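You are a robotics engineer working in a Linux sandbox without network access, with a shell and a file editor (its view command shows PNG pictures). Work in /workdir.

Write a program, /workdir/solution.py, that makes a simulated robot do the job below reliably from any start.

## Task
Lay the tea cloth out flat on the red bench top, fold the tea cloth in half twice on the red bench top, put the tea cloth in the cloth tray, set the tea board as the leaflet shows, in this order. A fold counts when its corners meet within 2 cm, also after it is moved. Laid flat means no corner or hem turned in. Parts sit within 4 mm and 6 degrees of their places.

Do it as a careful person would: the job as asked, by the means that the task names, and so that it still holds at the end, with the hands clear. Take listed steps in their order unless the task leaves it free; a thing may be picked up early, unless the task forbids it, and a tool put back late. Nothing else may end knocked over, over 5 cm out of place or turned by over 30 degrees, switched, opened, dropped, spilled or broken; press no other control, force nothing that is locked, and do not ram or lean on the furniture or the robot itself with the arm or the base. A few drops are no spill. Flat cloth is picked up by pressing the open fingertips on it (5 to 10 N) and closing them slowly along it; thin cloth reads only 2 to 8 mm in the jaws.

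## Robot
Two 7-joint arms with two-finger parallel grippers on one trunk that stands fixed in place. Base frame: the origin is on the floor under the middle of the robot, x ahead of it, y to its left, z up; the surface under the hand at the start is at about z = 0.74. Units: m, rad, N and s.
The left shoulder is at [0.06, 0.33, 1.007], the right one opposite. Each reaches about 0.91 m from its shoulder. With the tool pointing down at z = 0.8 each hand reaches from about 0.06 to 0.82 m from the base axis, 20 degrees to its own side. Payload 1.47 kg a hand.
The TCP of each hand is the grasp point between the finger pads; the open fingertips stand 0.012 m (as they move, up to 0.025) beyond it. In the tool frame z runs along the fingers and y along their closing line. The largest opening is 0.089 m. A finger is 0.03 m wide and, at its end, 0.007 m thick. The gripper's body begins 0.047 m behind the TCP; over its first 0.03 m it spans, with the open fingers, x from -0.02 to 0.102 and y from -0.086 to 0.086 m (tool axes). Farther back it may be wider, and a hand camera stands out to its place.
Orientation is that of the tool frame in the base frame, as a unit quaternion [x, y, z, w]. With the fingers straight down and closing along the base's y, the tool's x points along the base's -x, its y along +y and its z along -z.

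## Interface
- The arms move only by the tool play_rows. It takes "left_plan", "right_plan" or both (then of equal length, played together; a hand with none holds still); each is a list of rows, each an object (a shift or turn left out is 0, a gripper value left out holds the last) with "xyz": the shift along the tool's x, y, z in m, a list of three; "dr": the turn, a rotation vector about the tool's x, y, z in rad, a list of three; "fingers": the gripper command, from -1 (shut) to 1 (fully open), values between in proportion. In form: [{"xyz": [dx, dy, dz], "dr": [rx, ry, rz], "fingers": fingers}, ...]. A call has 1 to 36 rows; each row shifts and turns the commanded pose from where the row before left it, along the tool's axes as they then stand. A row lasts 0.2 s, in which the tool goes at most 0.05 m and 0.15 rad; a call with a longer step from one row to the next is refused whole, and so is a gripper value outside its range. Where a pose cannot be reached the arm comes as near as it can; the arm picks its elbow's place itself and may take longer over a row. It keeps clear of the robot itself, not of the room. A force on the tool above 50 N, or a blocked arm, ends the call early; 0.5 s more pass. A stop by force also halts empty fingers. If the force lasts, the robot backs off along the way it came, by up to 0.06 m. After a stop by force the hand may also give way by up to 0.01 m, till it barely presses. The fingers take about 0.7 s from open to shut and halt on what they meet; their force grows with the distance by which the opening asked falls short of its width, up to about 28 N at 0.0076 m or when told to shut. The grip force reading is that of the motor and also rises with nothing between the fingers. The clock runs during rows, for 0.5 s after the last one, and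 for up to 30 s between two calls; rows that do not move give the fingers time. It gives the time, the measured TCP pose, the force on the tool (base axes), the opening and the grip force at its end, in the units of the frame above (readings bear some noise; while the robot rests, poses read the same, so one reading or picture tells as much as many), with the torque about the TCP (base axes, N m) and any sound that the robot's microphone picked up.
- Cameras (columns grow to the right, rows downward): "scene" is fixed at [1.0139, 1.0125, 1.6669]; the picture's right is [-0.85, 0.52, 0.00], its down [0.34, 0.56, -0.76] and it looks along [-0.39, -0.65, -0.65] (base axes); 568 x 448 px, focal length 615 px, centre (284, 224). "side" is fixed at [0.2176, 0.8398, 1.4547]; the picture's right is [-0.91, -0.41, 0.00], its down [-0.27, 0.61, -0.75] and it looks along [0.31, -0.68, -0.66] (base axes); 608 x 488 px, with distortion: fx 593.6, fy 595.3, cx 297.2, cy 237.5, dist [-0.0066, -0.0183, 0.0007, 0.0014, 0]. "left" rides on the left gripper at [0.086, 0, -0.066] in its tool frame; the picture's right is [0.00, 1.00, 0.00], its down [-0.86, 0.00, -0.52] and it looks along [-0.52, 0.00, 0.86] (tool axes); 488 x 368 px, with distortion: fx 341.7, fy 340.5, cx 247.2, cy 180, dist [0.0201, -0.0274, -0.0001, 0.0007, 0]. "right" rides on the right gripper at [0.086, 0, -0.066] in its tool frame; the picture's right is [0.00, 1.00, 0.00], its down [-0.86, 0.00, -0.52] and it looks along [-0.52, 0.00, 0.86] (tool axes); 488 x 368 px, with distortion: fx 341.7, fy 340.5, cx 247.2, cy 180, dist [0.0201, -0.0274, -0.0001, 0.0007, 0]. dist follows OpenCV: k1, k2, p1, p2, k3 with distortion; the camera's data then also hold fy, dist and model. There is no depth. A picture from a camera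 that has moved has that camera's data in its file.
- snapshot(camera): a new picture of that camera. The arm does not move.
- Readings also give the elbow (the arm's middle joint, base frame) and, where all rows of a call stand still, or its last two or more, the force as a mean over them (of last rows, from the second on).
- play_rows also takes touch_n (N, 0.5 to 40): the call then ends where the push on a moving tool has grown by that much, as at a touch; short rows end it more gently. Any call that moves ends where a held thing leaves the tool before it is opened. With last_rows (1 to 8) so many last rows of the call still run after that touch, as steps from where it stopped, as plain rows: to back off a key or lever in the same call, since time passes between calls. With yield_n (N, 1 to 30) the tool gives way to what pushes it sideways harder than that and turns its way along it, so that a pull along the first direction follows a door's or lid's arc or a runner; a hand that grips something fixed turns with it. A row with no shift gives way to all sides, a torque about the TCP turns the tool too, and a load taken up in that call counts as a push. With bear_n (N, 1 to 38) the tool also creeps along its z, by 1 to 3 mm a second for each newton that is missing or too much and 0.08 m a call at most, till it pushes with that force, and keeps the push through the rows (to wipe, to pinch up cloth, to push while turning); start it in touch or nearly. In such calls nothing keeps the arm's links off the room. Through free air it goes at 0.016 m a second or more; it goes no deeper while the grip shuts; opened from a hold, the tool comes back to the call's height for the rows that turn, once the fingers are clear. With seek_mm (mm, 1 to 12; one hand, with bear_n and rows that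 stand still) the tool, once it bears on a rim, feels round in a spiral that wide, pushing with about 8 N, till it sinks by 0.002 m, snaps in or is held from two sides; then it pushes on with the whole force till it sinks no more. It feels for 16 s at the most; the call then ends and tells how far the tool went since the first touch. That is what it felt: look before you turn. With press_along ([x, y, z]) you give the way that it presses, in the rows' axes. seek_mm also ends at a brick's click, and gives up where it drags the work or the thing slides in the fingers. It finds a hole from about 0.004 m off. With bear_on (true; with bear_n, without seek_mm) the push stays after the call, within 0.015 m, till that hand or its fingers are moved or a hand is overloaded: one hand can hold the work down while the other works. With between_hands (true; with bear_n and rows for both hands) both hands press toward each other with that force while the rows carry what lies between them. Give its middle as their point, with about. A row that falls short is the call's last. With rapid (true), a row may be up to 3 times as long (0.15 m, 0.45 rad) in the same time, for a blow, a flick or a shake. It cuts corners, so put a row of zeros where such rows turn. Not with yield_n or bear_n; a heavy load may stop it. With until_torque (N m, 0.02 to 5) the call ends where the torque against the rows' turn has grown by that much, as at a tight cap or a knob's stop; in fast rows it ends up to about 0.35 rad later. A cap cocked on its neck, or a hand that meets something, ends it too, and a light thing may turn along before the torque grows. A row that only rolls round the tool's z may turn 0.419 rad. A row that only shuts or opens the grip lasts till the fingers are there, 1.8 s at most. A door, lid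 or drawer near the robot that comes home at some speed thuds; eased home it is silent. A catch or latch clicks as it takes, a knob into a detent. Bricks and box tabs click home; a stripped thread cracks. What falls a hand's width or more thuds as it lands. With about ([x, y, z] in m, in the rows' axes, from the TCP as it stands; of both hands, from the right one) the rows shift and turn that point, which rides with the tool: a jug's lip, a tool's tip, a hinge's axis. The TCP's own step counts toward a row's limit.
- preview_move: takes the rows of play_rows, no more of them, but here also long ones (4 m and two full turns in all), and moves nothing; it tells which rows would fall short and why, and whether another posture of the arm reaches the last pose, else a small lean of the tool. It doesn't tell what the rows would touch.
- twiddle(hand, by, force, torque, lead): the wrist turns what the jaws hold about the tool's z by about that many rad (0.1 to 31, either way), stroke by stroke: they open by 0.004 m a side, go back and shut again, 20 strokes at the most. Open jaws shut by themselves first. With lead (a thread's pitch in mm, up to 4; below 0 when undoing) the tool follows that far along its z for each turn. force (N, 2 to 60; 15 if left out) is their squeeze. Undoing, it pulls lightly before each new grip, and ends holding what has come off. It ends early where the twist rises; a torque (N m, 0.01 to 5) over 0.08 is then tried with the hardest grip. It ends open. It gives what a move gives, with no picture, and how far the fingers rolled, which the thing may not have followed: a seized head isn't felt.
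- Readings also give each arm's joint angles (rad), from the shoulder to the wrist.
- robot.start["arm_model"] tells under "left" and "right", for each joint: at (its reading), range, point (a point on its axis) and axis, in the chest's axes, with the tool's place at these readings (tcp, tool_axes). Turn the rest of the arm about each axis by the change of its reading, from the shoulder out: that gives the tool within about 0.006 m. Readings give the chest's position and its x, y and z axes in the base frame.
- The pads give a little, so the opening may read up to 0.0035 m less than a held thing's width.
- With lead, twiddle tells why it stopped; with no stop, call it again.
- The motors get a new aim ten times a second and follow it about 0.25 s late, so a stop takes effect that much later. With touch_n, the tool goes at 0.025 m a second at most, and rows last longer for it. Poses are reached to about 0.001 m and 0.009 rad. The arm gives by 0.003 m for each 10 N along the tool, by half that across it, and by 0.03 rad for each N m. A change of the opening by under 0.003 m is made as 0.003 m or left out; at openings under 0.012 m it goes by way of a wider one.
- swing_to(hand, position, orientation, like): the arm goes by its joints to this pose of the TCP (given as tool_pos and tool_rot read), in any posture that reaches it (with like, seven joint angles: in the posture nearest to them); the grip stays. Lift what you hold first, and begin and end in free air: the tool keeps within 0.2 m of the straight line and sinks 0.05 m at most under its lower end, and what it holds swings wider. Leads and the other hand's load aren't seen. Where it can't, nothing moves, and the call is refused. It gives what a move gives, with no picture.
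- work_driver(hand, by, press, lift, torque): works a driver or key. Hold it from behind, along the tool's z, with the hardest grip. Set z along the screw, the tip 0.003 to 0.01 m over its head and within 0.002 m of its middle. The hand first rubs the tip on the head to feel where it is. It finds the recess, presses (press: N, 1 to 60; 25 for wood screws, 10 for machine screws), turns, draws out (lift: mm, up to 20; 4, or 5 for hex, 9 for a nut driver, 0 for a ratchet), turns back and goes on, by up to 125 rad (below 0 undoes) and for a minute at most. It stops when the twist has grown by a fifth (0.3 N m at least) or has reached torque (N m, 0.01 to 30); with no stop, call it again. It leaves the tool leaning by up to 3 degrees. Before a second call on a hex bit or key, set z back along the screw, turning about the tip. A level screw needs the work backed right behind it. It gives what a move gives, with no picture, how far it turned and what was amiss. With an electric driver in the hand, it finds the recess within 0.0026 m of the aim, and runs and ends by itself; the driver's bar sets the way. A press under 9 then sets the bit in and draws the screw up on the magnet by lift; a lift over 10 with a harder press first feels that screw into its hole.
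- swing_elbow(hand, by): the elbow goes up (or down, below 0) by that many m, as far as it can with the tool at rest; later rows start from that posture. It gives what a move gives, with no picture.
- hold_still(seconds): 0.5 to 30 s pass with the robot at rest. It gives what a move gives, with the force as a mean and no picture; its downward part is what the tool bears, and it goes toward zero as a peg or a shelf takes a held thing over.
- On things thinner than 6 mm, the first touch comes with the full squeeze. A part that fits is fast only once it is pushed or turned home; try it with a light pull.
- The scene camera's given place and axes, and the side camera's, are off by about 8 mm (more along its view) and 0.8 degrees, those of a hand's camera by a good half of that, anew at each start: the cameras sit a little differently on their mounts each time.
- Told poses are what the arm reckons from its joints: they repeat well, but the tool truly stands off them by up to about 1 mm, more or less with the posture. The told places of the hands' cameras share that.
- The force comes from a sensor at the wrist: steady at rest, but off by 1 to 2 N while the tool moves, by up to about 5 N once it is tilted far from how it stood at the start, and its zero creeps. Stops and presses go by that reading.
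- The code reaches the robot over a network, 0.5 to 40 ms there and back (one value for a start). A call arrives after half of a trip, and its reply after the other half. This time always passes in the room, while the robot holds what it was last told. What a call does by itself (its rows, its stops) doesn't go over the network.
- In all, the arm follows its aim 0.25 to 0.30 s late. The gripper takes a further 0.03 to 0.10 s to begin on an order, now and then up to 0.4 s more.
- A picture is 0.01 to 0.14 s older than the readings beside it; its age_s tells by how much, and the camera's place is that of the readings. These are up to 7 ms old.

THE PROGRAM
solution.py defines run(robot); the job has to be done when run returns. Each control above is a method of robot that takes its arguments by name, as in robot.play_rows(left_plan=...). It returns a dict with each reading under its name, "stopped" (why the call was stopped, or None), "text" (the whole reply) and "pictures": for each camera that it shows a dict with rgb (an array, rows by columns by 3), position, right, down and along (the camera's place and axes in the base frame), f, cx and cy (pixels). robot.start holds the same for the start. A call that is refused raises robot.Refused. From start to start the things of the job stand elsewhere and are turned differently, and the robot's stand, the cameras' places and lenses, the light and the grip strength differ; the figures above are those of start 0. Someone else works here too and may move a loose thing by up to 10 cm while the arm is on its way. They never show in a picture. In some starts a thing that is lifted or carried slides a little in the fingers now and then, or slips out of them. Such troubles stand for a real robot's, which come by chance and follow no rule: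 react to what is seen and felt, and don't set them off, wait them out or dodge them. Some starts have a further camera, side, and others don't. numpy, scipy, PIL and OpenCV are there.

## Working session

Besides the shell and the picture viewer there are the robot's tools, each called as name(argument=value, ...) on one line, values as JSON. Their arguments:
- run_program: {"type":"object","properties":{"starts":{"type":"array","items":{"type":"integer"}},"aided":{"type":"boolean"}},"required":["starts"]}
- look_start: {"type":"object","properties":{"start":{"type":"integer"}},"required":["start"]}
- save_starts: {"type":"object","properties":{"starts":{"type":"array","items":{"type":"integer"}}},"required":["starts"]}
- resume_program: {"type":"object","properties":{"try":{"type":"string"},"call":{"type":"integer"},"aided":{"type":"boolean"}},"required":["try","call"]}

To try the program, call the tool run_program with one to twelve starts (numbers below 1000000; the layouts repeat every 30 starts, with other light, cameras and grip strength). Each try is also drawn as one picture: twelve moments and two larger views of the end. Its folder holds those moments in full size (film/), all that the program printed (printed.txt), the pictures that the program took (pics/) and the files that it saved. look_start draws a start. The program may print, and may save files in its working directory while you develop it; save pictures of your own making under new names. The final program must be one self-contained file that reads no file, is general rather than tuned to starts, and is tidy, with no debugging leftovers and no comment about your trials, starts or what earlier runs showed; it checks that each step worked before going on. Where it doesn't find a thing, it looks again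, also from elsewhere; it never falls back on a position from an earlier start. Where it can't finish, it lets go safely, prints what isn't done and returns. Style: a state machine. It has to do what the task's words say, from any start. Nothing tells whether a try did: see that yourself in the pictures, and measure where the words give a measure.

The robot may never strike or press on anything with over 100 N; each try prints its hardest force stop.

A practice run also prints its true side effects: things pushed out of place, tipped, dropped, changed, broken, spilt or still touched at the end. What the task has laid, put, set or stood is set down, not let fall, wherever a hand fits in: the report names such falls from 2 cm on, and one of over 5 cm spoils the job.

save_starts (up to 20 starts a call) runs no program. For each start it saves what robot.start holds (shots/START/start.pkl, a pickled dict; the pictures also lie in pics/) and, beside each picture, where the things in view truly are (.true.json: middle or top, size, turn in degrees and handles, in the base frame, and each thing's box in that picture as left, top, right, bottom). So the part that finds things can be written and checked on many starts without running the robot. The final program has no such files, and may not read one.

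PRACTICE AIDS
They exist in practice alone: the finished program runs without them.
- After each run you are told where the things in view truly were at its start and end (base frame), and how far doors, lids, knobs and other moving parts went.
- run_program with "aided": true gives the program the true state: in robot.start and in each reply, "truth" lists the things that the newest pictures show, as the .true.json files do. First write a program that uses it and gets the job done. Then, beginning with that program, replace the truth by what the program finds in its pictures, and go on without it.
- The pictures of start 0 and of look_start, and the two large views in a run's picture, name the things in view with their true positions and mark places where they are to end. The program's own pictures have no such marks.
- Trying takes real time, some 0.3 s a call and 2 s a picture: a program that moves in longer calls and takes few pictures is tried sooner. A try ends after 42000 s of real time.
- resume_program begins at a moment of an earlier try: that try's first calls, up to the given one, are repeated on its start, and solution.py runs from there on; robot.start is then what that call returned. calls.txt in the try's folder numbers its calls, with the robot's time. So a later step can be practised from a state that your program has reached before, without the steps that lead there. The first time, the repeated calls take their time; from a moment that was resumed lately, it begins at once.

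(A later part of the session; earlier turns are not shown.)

View /workdir/view/a.png

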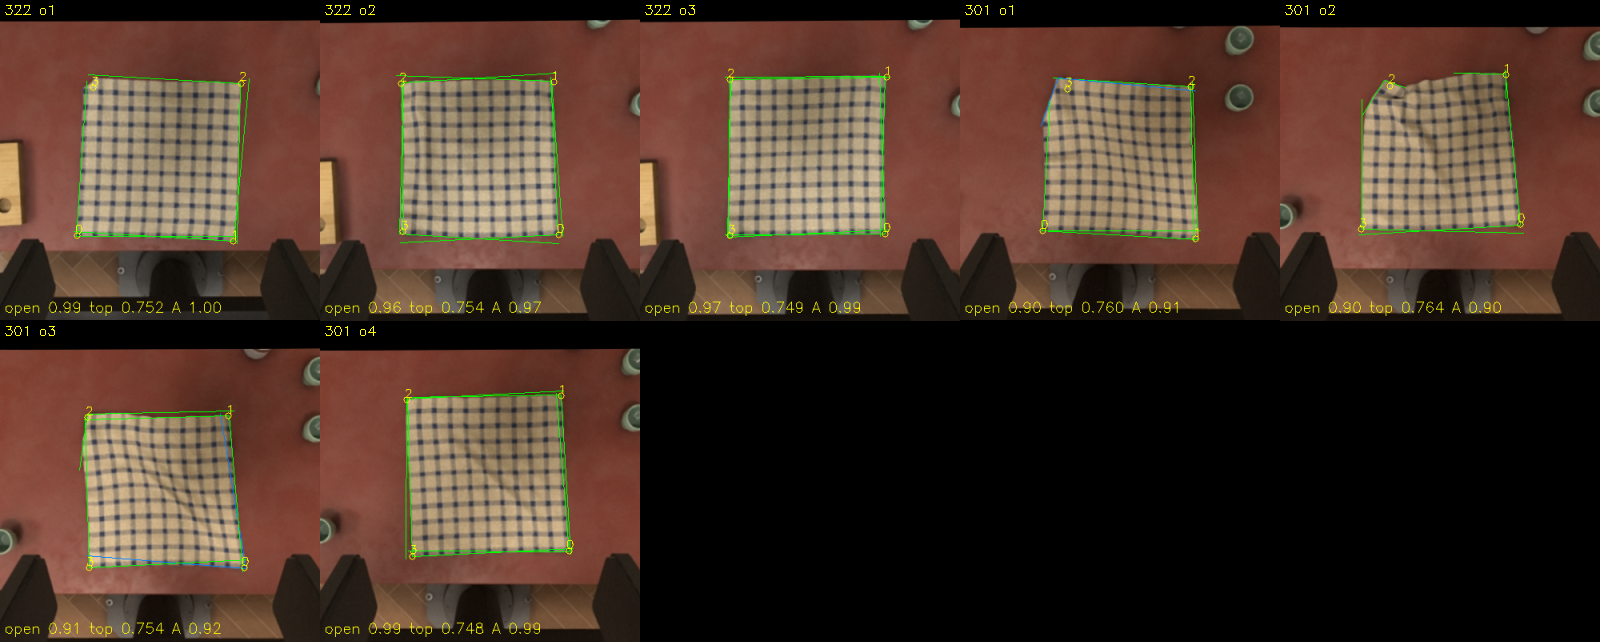

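```bash
cd /workdir; cp -r dev dev_106; ls dev; wc dev/m_*.py dev/x_dbg.py dev/head.py dev/e30.py; cat dev/mk.sh; cat dev/head.py; cat dev/e30.py
```

```text
base0.py
chk1.py
chk2.py
chk3.py
cols.sh
cshots.py
cz.py
e1.py
e10.py
e11.py
e12.py
e13.py
e14.py
e15.py
e16.py
e17.py
e18.py
e19.py
e2.py
e20.py
e21.py
e22.py
e23.py
e24.py
e25.py
e26.py
e26_good.py
e27.py
e28.py
e29.py
e3.py
e30.py
e31.py
e32.py
e33.py
e34.py
e4.py
e40.py
e41.py
e5.py
e6.py
e7.py
e8.py
e9.py
ed.py
edge.py
fl.sh
flat.py
gab.py
gab2.py
head.py
held.py
hems.py
hemveto.py
kite.py
last.sh
lay.py
layers.py
ld.py
lib.py
m_arm.py
m_bench.py
m_cloth.py
m_geo.py
m_job.py
m_parts.py
m_view.py
mk.sh
mock.py
mock2.py
mock3.py
mont.py
mounts071.pkl
names.py
old_cloth.py
osh.sh
pairfit.py
pairfit2.py
pairfit3.py
pairs.py
pics.sh
plan_tow.py
policy.py
rows.sh
seq.sh
show.sh
spine.py
stretch.py
t1.py
t2.py
tipshow.py
tuck.py
variant.txt
virt.py
vis0.py
x_cloth.py
x_dbg.py
x_truth.py
zoom.py
   136    727   6799 dev/m_arm.py
   355   2699  21624 dev/m_bench.py
   867   6010  48712 dev/m_cloth.py
   153    810   5750 dev/m_geo.py
   238   1090  10661 dev/m_job.py
   271   1897  15610 dev/m_parts.py
   101    622   5110 dev/m_view.py
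   158   1332  10628 dev/x_dbg.py
    11     92    773 dev/head.py
     1     13    109 dev/e30.py
  2291  15292 125776 total
#!/bin/bash
cd /workdir/dev; cat head.py m_geo.py m_arm.py m_view.py m_bench.py m_parts.py m_cloth.py m_job.py x_dbg.py "$@" > ../solution.py; python3 -m py_compile ../solution.py && rm -rf ../__pycache__
python3 /workdir/dev/names.py
import numpy as np, cv2, json, pickle, os, sys
from collections import Counter, namedtuple
from contextlib import contextmanager, suppress
from itertools import chain, permutations, product
from scipy import ndimage, optimize, spatial
from scipy.spatial.transform import Rotation as Rot
START = int(os.getcwd().split('start')[-1].split('_')[0]) if 'start' in os.getcwd() else 0
_log = open('log.txt', 'a') if 'runs' in os.getcwd() else sys.stdout
def log(*a): print(' '.join(str(x) for x in a).replace(', ', ' ').replace(' 0.', ' .').replace('[0.', '[.').replace('-0.', '-.').replace('np.float64', ''), file=_log, flush=True)
np.set_printoptions(precision=3, suppress=True, linewidth=200)
def truth(rep, name): return [t for t in rep.get('truth', []) if t['name'] == name]
STOP_AT, RESUME, CAP, CORNER_SHOTS, RESUMED_STOP = (), {'fold': 'judge'}, 1700, False, ('survey', 'take_up')
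```

```bash
cd /workdir; cat dev/m_job.py dev/x_dbg.py
```

```text
class Job:
    """The state machine. Each state is a method that returns the name of the next one."""

    STEPS = ("lay the cloth flat", "fold the cloth twice", "put the cloth in the tray", "set the tea board")
    STATES = {  # how often a state may be entered, and the state that follows if it goes wrong
        "wake": (3, "wake"), "clear": (30, "survey"), "survey": (20, "survey"), "shift_heap": (4, "survey"),
        "judge": (250, "survey"), "slide_heap": (30, "judge"), "draw_hem": (40, "judge"), "lay_anew": (40, "judge"),
        "tow": (70, "judge"), "smooth": (50, "judge"), "turn_over": (12, "judge"),
        "take_up": (9, "judge"), "hang": (45, "judge"), "open_kite": (36, "judge"),
        "fold": (7, "judge"), "stow": (9, "survey"), "judge_tray": (10, "survey"), "set_board": (50, "survey")}
    MEANS = {  # from how large a share of the cloth on which means are tried in turn, while none gets it further
        0.8: "smooth tow" + " lay_anew smooth smooth" * 3 + " tow turn_over" + " lay_anew smooth smooth" * 3,
        0.6: "tow lay_anew tow tow lay_anew draw_hem lay_anew",
        0.0: "lay_anew draw_hem lay_anew draw_hem lay_anew draw_hem lay_anew"}

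    def __init__(self, robot):
        self.arms = Arms(robot)
        self.bench = Bench(self.arms)
        self.parts = Parts(self.arms, self.bench)
        self.spreader = Spreader(self.arms, self.bench)
        self.folder = Folder(self.arms, self.bench)
        self.done, self.tries = 0, Counter()
        self.cloth_at = self.sight = self.holder = self.length = None
        self.start_afresh(0.0)

    def start_afresh(self, share):
        """Forgets which means were tried, as the cloth lies in a new way."""
        self.best_share, self.lately, self.towed, self.trail = share, Counter(), [], 0

    def work(self):
        state = "wake"
        state = dbg(restore, self, state)
        while state:
            dbg(enter, self, state)
            most, fallback = self.STATES[state]
            self.tries[state] += 1
            self.lately[state] += 1
            if self.tries[state] > most:
                break
            try:
                state = getattr(self, state)()
            except (Trouble, ValueError) as trouble:
                print("%s: %s" % (state, trouble))
                dbg(trouble_log, self, trouble)
                self.let_go()
                state = fallback
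        self.let_go()
        if self.done < len(self.STEPS):
            print("Not done: " + ", ".join(self.STEPS[self.done:]))

    def let_go(self):
        """Frees both hands and takes them to their places of rest."""
        for _ in range(3):
            try:
                if self.bench.zone is not None:
                    self.spreader.let_go()
                self.arms.park(HANDS)
                return
            except Trouble as trouble:
                dbg(log, "TROUBLE in let_go", trouble)
                print("letting go: %s" % trouble)
                self.arms.untangle()

    def wake(self):
        for hand in HANDS:
            self.arms.swing(hand, HOME[hand])
        self.bench.survey()
        self.bench.calibrate()
        self.bench.choose_zone()
        dbg(log, "zone", self.bench.zone, "near", self.bench.near, "far", self.bench.far, "parts", len(self.bench.loose))
        return "clear"

    def survey(self):
        self.bench.survey()
        return "set_board" if self.done >= 3 else "clear"

    def clear(self):
        """Moves one part out of the way of the cloth."""
        bench = self.bench

        def cost(places):
            return (norm(places - part.at) + 0.4 * (reach("left", places) > 0.68) + 9 * (bench.tray.distance(places) < 0.1)
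                    + np.where(bench.out_of_way(places) > 0.012, 0, np.inf))

        blocking = sorted((part for part in bench.loose if bench.out_of_way(part.at) < 0), key=lambda part: -bench.out_of_way(part.at))
        for part in blocking:
            if self.parts.move_aside(part, cost):
                return "clear"
        for hand in HANDS:
            self.parts.retire(hand)
        self.cloth_at = bench.heap_middle()
        if self.cloth_at is None:
            return "judge_tray"
        bench.clutter &= ~bench.heap
        hidden = len(bench.loose) < len(SEATS) and not self.tries["judge"] and not self.tries["shift_heap"]
        return "shift_heap" if hidden or blocking and self.tries["shift_heap"] < 3 else "judge"

    def shift_heap(self):
        """Takes the cloth off parts that it hides or hems in."""
        sight = self.spreader.look("left", self.cloth_at, 0.45)
        self.arms.park(["left"])
        self.spreader.shift_heap(sight)
        return "survey"

    def judge(self):
        """Looks how the cloth lies, and picks the means to get it flat."""
        sight = self.sight = self.spreader.look("left", self.cloth_at, 0.53)
        self.arms.park(["left"])
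        self.cloth_at, share = sight.centre, sight.open_share()
        if sight.is_stack():
            return "stow" if self.done == 2 else "take_up"
        if not self.best_share - 0.2 < share < self.best_share + 0.03:
            self.start_afresh(share)
        if norm(sight.centre - self.bench.zone) > TOW_RANGE + 0.02 and self.lately["slide_heap"] < 2:
            return "slide_heap"
        self.done = int(sight.is_flat())
        if self.done:
            return "fold" if share > 0.99 or self.lately["smooth"] > 1 else "smooth"
        sharp = share > 0.8 and sight.cuts.max() < BLUNT and self.lately["smooth"] < 2
        barred = {"smooth": sight.cuts.max() > 0.07, "tow": sharp,
                  "lay_anew": not self.spreader.hem_grips(sight), "turn_over": not self.spreader.hem_grips(sight, [-1])}
        due = Counter()
        for state in next(means for least, means in self.MEANS.items() if share > least).split():
            due[state] += 1
            if self.lately[state] < due[state] and not barred.get(state):
                return state
        return "take_up"

    def slide_heap(self):
        if self.spreader.slide_heap(self.sight):
            self.cloth_at = self.bench.zone
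        return "judge"

    def draw_hem(self):
        if self.spreader.draw_hem(self.sight, self.lately["draw_hem"] - 1):
            self.cloth_at = self.bench.zone
        return "judge"

    def tow(self):
        way = self.spreader.tow(self.sight, self.towed)
        if way is not None:
            self.towed.append(way)
            self.cloth_at = self.bench.zone
        return "judge"

    def take_up(self):
        self.start_afresh(0.0)
        self.done, self.length, self.cloth_at = 0, 0.0, self.bench.zone
        self.holder = self.spreader.take_up(self.sight, 2.4 * self.tries["take_up"])
        return "hang"

    def hang(self):
        """Passes the cloth from hand to hand by its lowest tip, till it hangs from a corner."""
        tip = self.spreader.hanging_tip(self.holder, 0.43 if self.length else 0.35)
        self.length = -tip[2]
        if self.length > 0.315:
            return "open_kite"
        if self.lately["hang"] > 4:
            raise Trouble("the cloth does not come to hang from a corner")
        self.holder = self.spreader.take_tip(self.holder, tip)
        return "hang"

    def open_kite(self):
        before = self.lately["open_kite"] - 1
        if before == 3:
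            raise Trouble("the cloth does not open from this corner")
        opened = self.spreader.open_kite(self.holder, self.length, PI * (before % 2), 0.1 if before < 2 else 0)
        return "judge" if opened else "open_kite"

    def lay_anew(self):
        self.cloth_at = self.bench.zone
        options = self.spreader.hem_grips(self.sight, last_trail=self.trail)
        grips, self.trail = options[0 if self.sight.open_share() > 0.8 else (self.lately["lay_anew"] - 1) % len(options)]
        self.spreader.lay_anew(grips, self.trail)
        return "judge"

    def turn_over(self):
        self.cloth_at, self.trail = self.bench.zone, 1
        self.spreader.turn_over(self.spreader.hem_grips(self.sight, [-1])[0][0])
        return "judge"

    def smooth(self):
        self.spreader.smooth(self.sight)
        return "judge"

    def fold(self):
        self.start_afresh(0.0)
        self.cloth_at = self.folder.fold_second(self.folder.take_side(self.folder.fold_first(self.sight)))
        sight = self.folder.look("left", self.cloth_at, 0.35, 0.008)
        dbg(corner_shots, self, sight, "bench")
        if not sight.is_stack():
            raise Trouble("the folds are not clean")
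        self.done = 2
        return "stow"

    def stow(self):
        """Draws the folded cloth into the tray, unless a part has to be moved out of its way first."""
        bench = self.bench
        bench.find_tray()
        sight = self.folder.look("left", self.cloth_at, 0.35, 0.008)
        self.cloth_at = sight.centre
        if not sight.is_stack():
            raise Trouble("the folds are not clean")
        tail, edge = sight.middles[np.argsort(sight.middles[:, 0])[[0, -1]]]
        bench.track = bench.tow_track(tail, angle_of(edge - tail), 10)
        if self.lately["stow"] == 1 and any(bench.off_track(part.at) < -0.02 for part in bench.loose):
            self.arms.park(["left"])
            return "survey"
        self.folder.stow(edge, *bench.track)
        return "judge_tray"

    def judge_tray(self):
        """Looks whether the cloth lies in the tray as it was folded; if not, it is taken out again."""
        tray = self.bench.tray
        self.sight = self.folder.look("left", tray.centre, 0.35, 0.013, tray)
        dbg(corner_shots, self, self.sight, "tray")
        self.arms.park(["left"])
        if self.done < 2 or not self.sight.is_stack() or tray.distance(self.sight.edge).max() > 0:
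            return "take_up"
        self.done = 3
        return "survey"

    def set_board(self):
        """Checks the board, and brings the next part of the leaflet nearer to it or sets it."""
        bench = self.bench
        view = self.parts.review_board()
        seat = next((seat for seat in SEATS if seat not in bench.seated), None)
        if seat is None:
            self.done = 4
            return None
        bench.loose = [part for part in bench.loose if not part.base]
        bench.loose += self.parts.strays(view, seat)
        parts = sorted((part for part in bench.loose if part.kind is seat.kind), key=lambda part: (-part.base, norm(part.at - bench.board.centre)))
        if not parts:
            raise Trouble("the %s is not in view" % seat.kind.name)
        if not self.parts.bring_near(parts[0], seat):
            self.parts.seat(parts[0], seat)
        return "set_board"
NAME = {'tasting cup': 'cup', 'brewing pot': 'pot', 'tea strainer': 'strainer', 'pot lid': 'lid', 'leaf caddy': 'caddy'}
def dbg(f, *args): return f(*args)
def save_o(im):
    save_o.n += 1; cv2.imwrite('o%02d.png' % save_o.n, im)
save_o.n = 0
def cl(a):
    t = truth(a.shot, 'tea cloth')
    if t: log('   cloth', np.array(t[0]['own_corners']).tolist(), 'open', t[0]['lies_open'], 'top', t[0]['top_z'])
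    return np.array(t[0]['own_corners']) if t else None
def st(a, tag, hs=HANDS):
    l = a.last
    log('  ', tag, *[f"| {h[0]} {a.tip(h)} w{l[h+'_width']}" for h in hs], (l['stopped'] or '')[:20])
def scene(a):
    a.shot = a.robot.snapshot(camera='scene'); return cl(a)
def true_part(a, kind, at):
    T = [t for t in a.shot.get('truth', []) if NAME.get(t['name']) == kind.name]
    return min(T, key=lambda t: norm(np.array(t['centre'][:2]) - at)) if T else None
def part_error(a, part, tag, fresh=False):
    if fresh: save_o(a.view('left' if a.pose('left')[2] < 1 else 'right').rgb[..., ::-1])
    t = true_part(a, part.kind, part.at)
    if not fresh and (not t or norm(part.at - t['centre'][:2]) < 0.002): return
    log(' ', part.kind.name, part.at, tag, t and (np.round(1000 * (part.at - t['centre'][:2]), 1), t['tilt'], t['foot_top_z']), 't', a.last['time'])
def held_error(a, part, at):
    v = a.view('left'); t = true_part(a, part.kind, at); save_o(v.rgb[..., ::-1])
    pickle.dump((v.__dict__, part.kind.name, at, a.pose('left'), a.shot.get('truth')), open('held%02d.pkl' % save_o.n, 'wb'))
    log('   held', t and (np.round(1000 * (t['centre'][:2] - at), 1), t['tilt'], t['foot_top_z']), 'q', np.round(a.last['left_joint angles'], 1))
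def show_sight(self, v, s, G):
    a = self.arms; t = truth(a.shot, 'tea cloth'); C = np.array(t[0]['own_corners']) if t else None
    pickle.dump((v.__dict__, G.low, t), open('sight%02d.pkl' % (save_o.n + 1), 'wb'))
    im = v.plan(G, BENCH_Z + 0.002)[0][::-1, ::-1, ::-1].copy()
    def px(p): return tuple(np.round(np.array(G.shape) - 1 - (p[:2] - G.low) / G.cell).astype(int)[::-1].tolist())
    for k in s.corners:
        for e, l in k.hems: cv2.line(im, px(k.at), px(k.at + e * l), (0, 255, 0) if k.skew < 0.22 else (255, 128, 0), 1)
    if C is not None:
        for k, q in enumerate(C): cv2.circle(im, px(q), 4, (0, 255, 255), 1); cv2.putText(im, str(k), px(q + 0.005), 0, 0.5, (0, 255, 255), 1)
        t = truth(a.shot, 'tea cloth')[0]
        cv2.putText(im, 'open %.2f top %.3f A %.2f' % (t['lies_open'], t['top_z'], s.area / .295 ** 2), (5, 390), 0, 0.6, (0, 255, 255), 1)
    mm = lambda x: np.round(1000 * np.asarray(x)).astype(int)
    save_o(im); log('  o%d' % save_o.n, 'sides', mm(s.sides), 'area %.3f' % (s.area / .295 ** 2), 'cuts', mm(s.cuts), 'dent', mm(s.dent()), 'true', C is not None and (t['lies_open'], mm(norm(C - np.roll(C, 1, 0))), mm(norm(C[:2] - C[2:]))))
    if C is not None and norm(C - C[0]).max() < 0.08: spread(a, '     ')
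def check_tip(self, views, tip):
    a = self.arms; t = truth(a.shot, 'tea cloth'); C = np.array(t[0]['own_corners']) if t else None
    check_tip.n += 1
    pickle.dump(([(v.__dict__, p) for v, p in views], tip, C, self.bench.zone), open('tip%d.pkl' % check_tip.n, 'wb'))
    if C is None or tip is None: return tip
    p = views[-1][1]; C = (C - hung_at(p, np.zeros(3))) @ Rot.from_euler('z', p[3]).as_matrix(); c = C[np.argmin(norm(C - tip))]; log('tip', tip, 'err', tip - c, 'depths', np.sort(-C[:, 2]))
    return tip
check_tip.n = 0
def pick_pairs(self, sight, pairs, skip):
    t = truth(self.arms.shot, 'tea cloth') if hasattr(self.arms, 'shot') else None
    if not t: return pairs
    C = np.array(t[0]['own_corners'])[:, :2]
    log('pairs', skip, [['%d/%d' % (np.argmin(norm(C - c)), 1000 * norm(C - c).min()) for c in p] for p in pairs])
    return pairs
def stow_depth(d): return d
def fold_path(path, length): return path
def variant():
    f = '/workdir/dev/variant.txt'; n = int(open(f).read())
    if 'runs' in os.getcwd(): open(f, 'w').write(str(n + 1))
    log('variant', n); return n
def spread(a, tag=''):
    t = truth(a.shot, 'tea cloth')
    if not t: return log(tag, 'not seen')
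    C = np.array(t[0]['own_corners']); D = C[:, None] - C[None]
    log(tag, 'max2d %.0f max3d %.0f' % (1000 * norm(D[..., :2]).max(), 1000 * norm(D).max()), np.round(1000 * (C - [*C.mean(0)[:2], .74])).astype(int).tolist(), 'top', t[0]['top_z'])
def side_shot(a, h, tag=''):
    v = a.view(h); spread(a, tag); save_o(cv2.resize(v.rgb[:300, 60:428, ::-1], (400, 326)))
def top_shot(a, h, p, tag='', d=0.3):
    a.move({h: view_pose(above(p, 0), d, PI, hand=h)}, width=OPEN); v = a.view(h); spread(a, tag)
    G = Grid(np.asarray(p) - 0.13, np.asarray(p) + 0.13, 0.0008); im = v.plan(G, BENCH_Z + 0.005)[0][::-1, ::-1, ::-1].copy()
    for t in truth(a.shot, 'tea cloth'):
        for k, q in enumerate(np.array(t['own_corners'])):
            q = v.ground(v.project(q), BENCH_Z + 0.005); px = tuple(np.round(np.array(G.shape) - 1 - (q[:2] - G.low) / G.cell).astype(int)[::-1].tolist())
            cv2.circle(im, px, 2, (0, 255, 255), -1); cv2.putText(im, str(k), (px[0] + 3, px[1] - 3), 0, 0.4, (0, 255, 255), 1)
    save_o(im); return v
def scene_spread(a, tag):
    a.shot = a.robot.snapshot(camera='scene'); spread(a, tag)
def trouble_log(job, e):
    a = job.arms; log('TROUBLE', e, a.pose('left')[:3], a.pose('right')[:3], 'call', a.robot.n)
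    if not isinstance(e, Trouble):
        import traceback; log(traceback.format_exc()[-700:])
def save_board(P, v):
    pickle.dump((v.__dict__, tuple(P.bench.board), P.arms.shot.get('truth')), open('board%02d.pkl' % len(P.bench.seated), 'wb'))
def corner_shots(job, sight, tag):
    a = job.arms; t = truth(a.shot, 'tea cloth')
    if not t or not CORNER_SHOTS: return
    C = np.array(t[0]['own_corners']); c = sight.quad[np.argmin(norm(sight.quad - C.mean(0)[:2]))]; out = []
    for turn in (0, 0.6, -0.6):
        yaw = angle_of(sight.centre - c) + turn; p = view_pose(above(c, 0.008), 0.17, yaw, -0.2 if turn else 0.3)
        if in_reach('left', p) and job.bench.gaps([p], OPEN)[0] > 0.02:
            a.move({'left': [a.pose('left') * [1, 1, 0, 1, 1, 1] + [0, 0, 1, 0, 0, 0], p * [1, 1, 0, 1, 1, 1] + [0, 0, 1, 0, 0, 0], p]}); v = a.view('left'); out.append((v.__dict__, truth(a.shot, 'tea cloth')))
    a.move({'left': a.pose('left') * [1, 1, 0, 1, 1, 1] + [0, 0, 1.03, 0, 0, 0]})
    pickle.dump((out, sight.quad, C), open('corner_%s%02d.pkl' % (tag, save_o.n), 'wb'))
class Counted:
    """Counts the calls, so that the log names resume points."""
    def __init__(self, robot): self.robot, self.start, self.Refused, self.n = robot, robot.start, robot.Refused, 0
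    def __getattr__(self, name):
        def call(**k):
            self.n += 1
            r = getattr(self.robot, name)(**k)
            if 'right_elbow' in r and r['right_elbow'][1] < -0.47: log('ELBOW', self.n, np.array(r['right_elbow']), np.array(r['right_joint angles'][:3]), np.array(r['right_tool_pos']))
            return r
        return call
def flat_state(x):
    if isinstance(x, Part): return ('Part', x.kind.name, x.at, x.base)
    if isinstance(x, Box): return ('Box',) + tuple(x)
    if isinstance(x, list): return [flat_state(y) for y in x]
    if isinstance(x, dict): return {SEATS.index(k): flat_state(y) for k, y in x.items()}
    return x
def full_state(x):
    if isinstance(x, list): return [full_state(y) for y in x]
    if isinstance(x, dict): return {SEATS[k]: full_state(y) for k, y in x.items()}
    if isinstance(x, tuple) and not isinstance(x[0], str): return x
    if isinstance(x, tuple) and x[0] == 'Part': return Part([k for k in KINDS if k.name == x[1]][0], *x[2:])
    if isinstance(x, tuple) and x[0] == 'Box': return Box(*x[1:])
    return x
def enter(job, state):
    import time
    a = job.arms; log('>', state, 'call', a.robot.n, 't', a.last['time'], 'wall', int(time.time() - enter.t0))
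    keep = {k: v for k, v in job.__dict__.items() if isinstance(v, (str, int, float, np.ndarray, dict))}
    pickle.dump((state, a.robot.n, a.mounts, a.rest, {k: flat_state(v) for k, v in job.bench.__dict__.items() if k != 'arms'}, keep), open('state%.1f.pkl' % a.last['time'], 'wb'))
    if state in STOP_AT or a.last['time'] - enter.__dict__.setdefault('s0', a.last['time']) > CAP: raise SystemExit
import time, glob
enter.t0 = time.time(); log('clock', time.strftime('%H:%M:%S'))
def restore(job, state):
    t = job.arms.last['time']
    if t < 1: return state
    F = sorted(glob.glob('/workdir/runs/*_start%d/state*.pkl' % START), key=lambda f: (round(abs(float(f.split('state')[-1][:-4]) - t), 1), f))
    state, job.arms.robot.n, job.arms.mounts, job.arms.rest, B, keep = pickle.load(open(F[0], 'rb')); log('restored', F[0], t)
    job.bench.__dict__.update({k: full_state(v) for k, v in B.items()}); job.__dict__.update(keep); job.tries = Counter(take_up=1); job.lately = Counter(); job.bench.seated = job.bench.seated or {}; job.bench.__dict__.setdefault('track', job.bench.tow_track(job.bench.fold + [-0.129, 0.074], 0, 1))
    global STOP_AT; STOP_AT = RESUMED_STOP; globals().get('on_resume', id)(job)
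    return RESUME.get(state, state)
def run(robot):
    try: Job(Counted(robot)).work()
    except SystemExit: pass
    except Exception:
        import traceback; log(traceback.format_exc()[-900:])
def stow_profile(to_go, h, l): return h, l
def stow_moves(self, poses, to_go): self.arms.move({'left': poses[1:]}, step=0.02)
def right_shot(a, p, tag, yaw=1.0, d=0.3):
    a.move({'right': view_pose(above(p, 0.01), d, yaw, -0.45, 'right')}, width=OPEN); v = a.view('right'); spread(a, tag)
    c = v.project(above(p, 0.01)).astype(int).clip([130, 100], [358, 268]); save_o(cv2.resize(v.rgb[c[1] - 100:c[1] + 100, c[0] - 130:c[0] + 130, ::-1], (520, 400), interpolation=cv2.INTER_CUBIC))
def tow_sides(b): return range(4)
class P:
    b, high, roll, lean, width, depths, ridge = 0.077, 0.026, 1.2, 1.1, 0.06, (0.036, 0.045), (0.091, 0.09, 0.068)
    slant, chord, pull, tow = 0.33, 0.055, 0.005, 0.015
    short = 0.043
    def path(end): return ((end - 0.18, 0, 0.05, 0.4), (end - 0.13, 0, 0.05, 0.2), (end - 0.06, 0, 0.042, 0.1), (end - 0.015, 0.002, 0.028, -0.1), (end, 0.003, 0.018, -0.45))
    shots = ()
def carry_shots(F, strip, way):
    a = F.arms
    if not P.shots: return
    a.move({'left': view_pose(above(strip.at(0.25, 0.04), 0.03), 0.3, -PI / 2 + 0.5, -0.35)})
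    for k in range(len(way)):
        a.move({'right': way[k]}, step=0.02)
        if k in P.shots:
            v = a.view('left'); spread(a, 'carry%d' % k); save_o(cv2.resize(v.rgb[20:280, 84:404, ::-1], (400, 326)))
    del way[:-1]; a.park(['left'])
```

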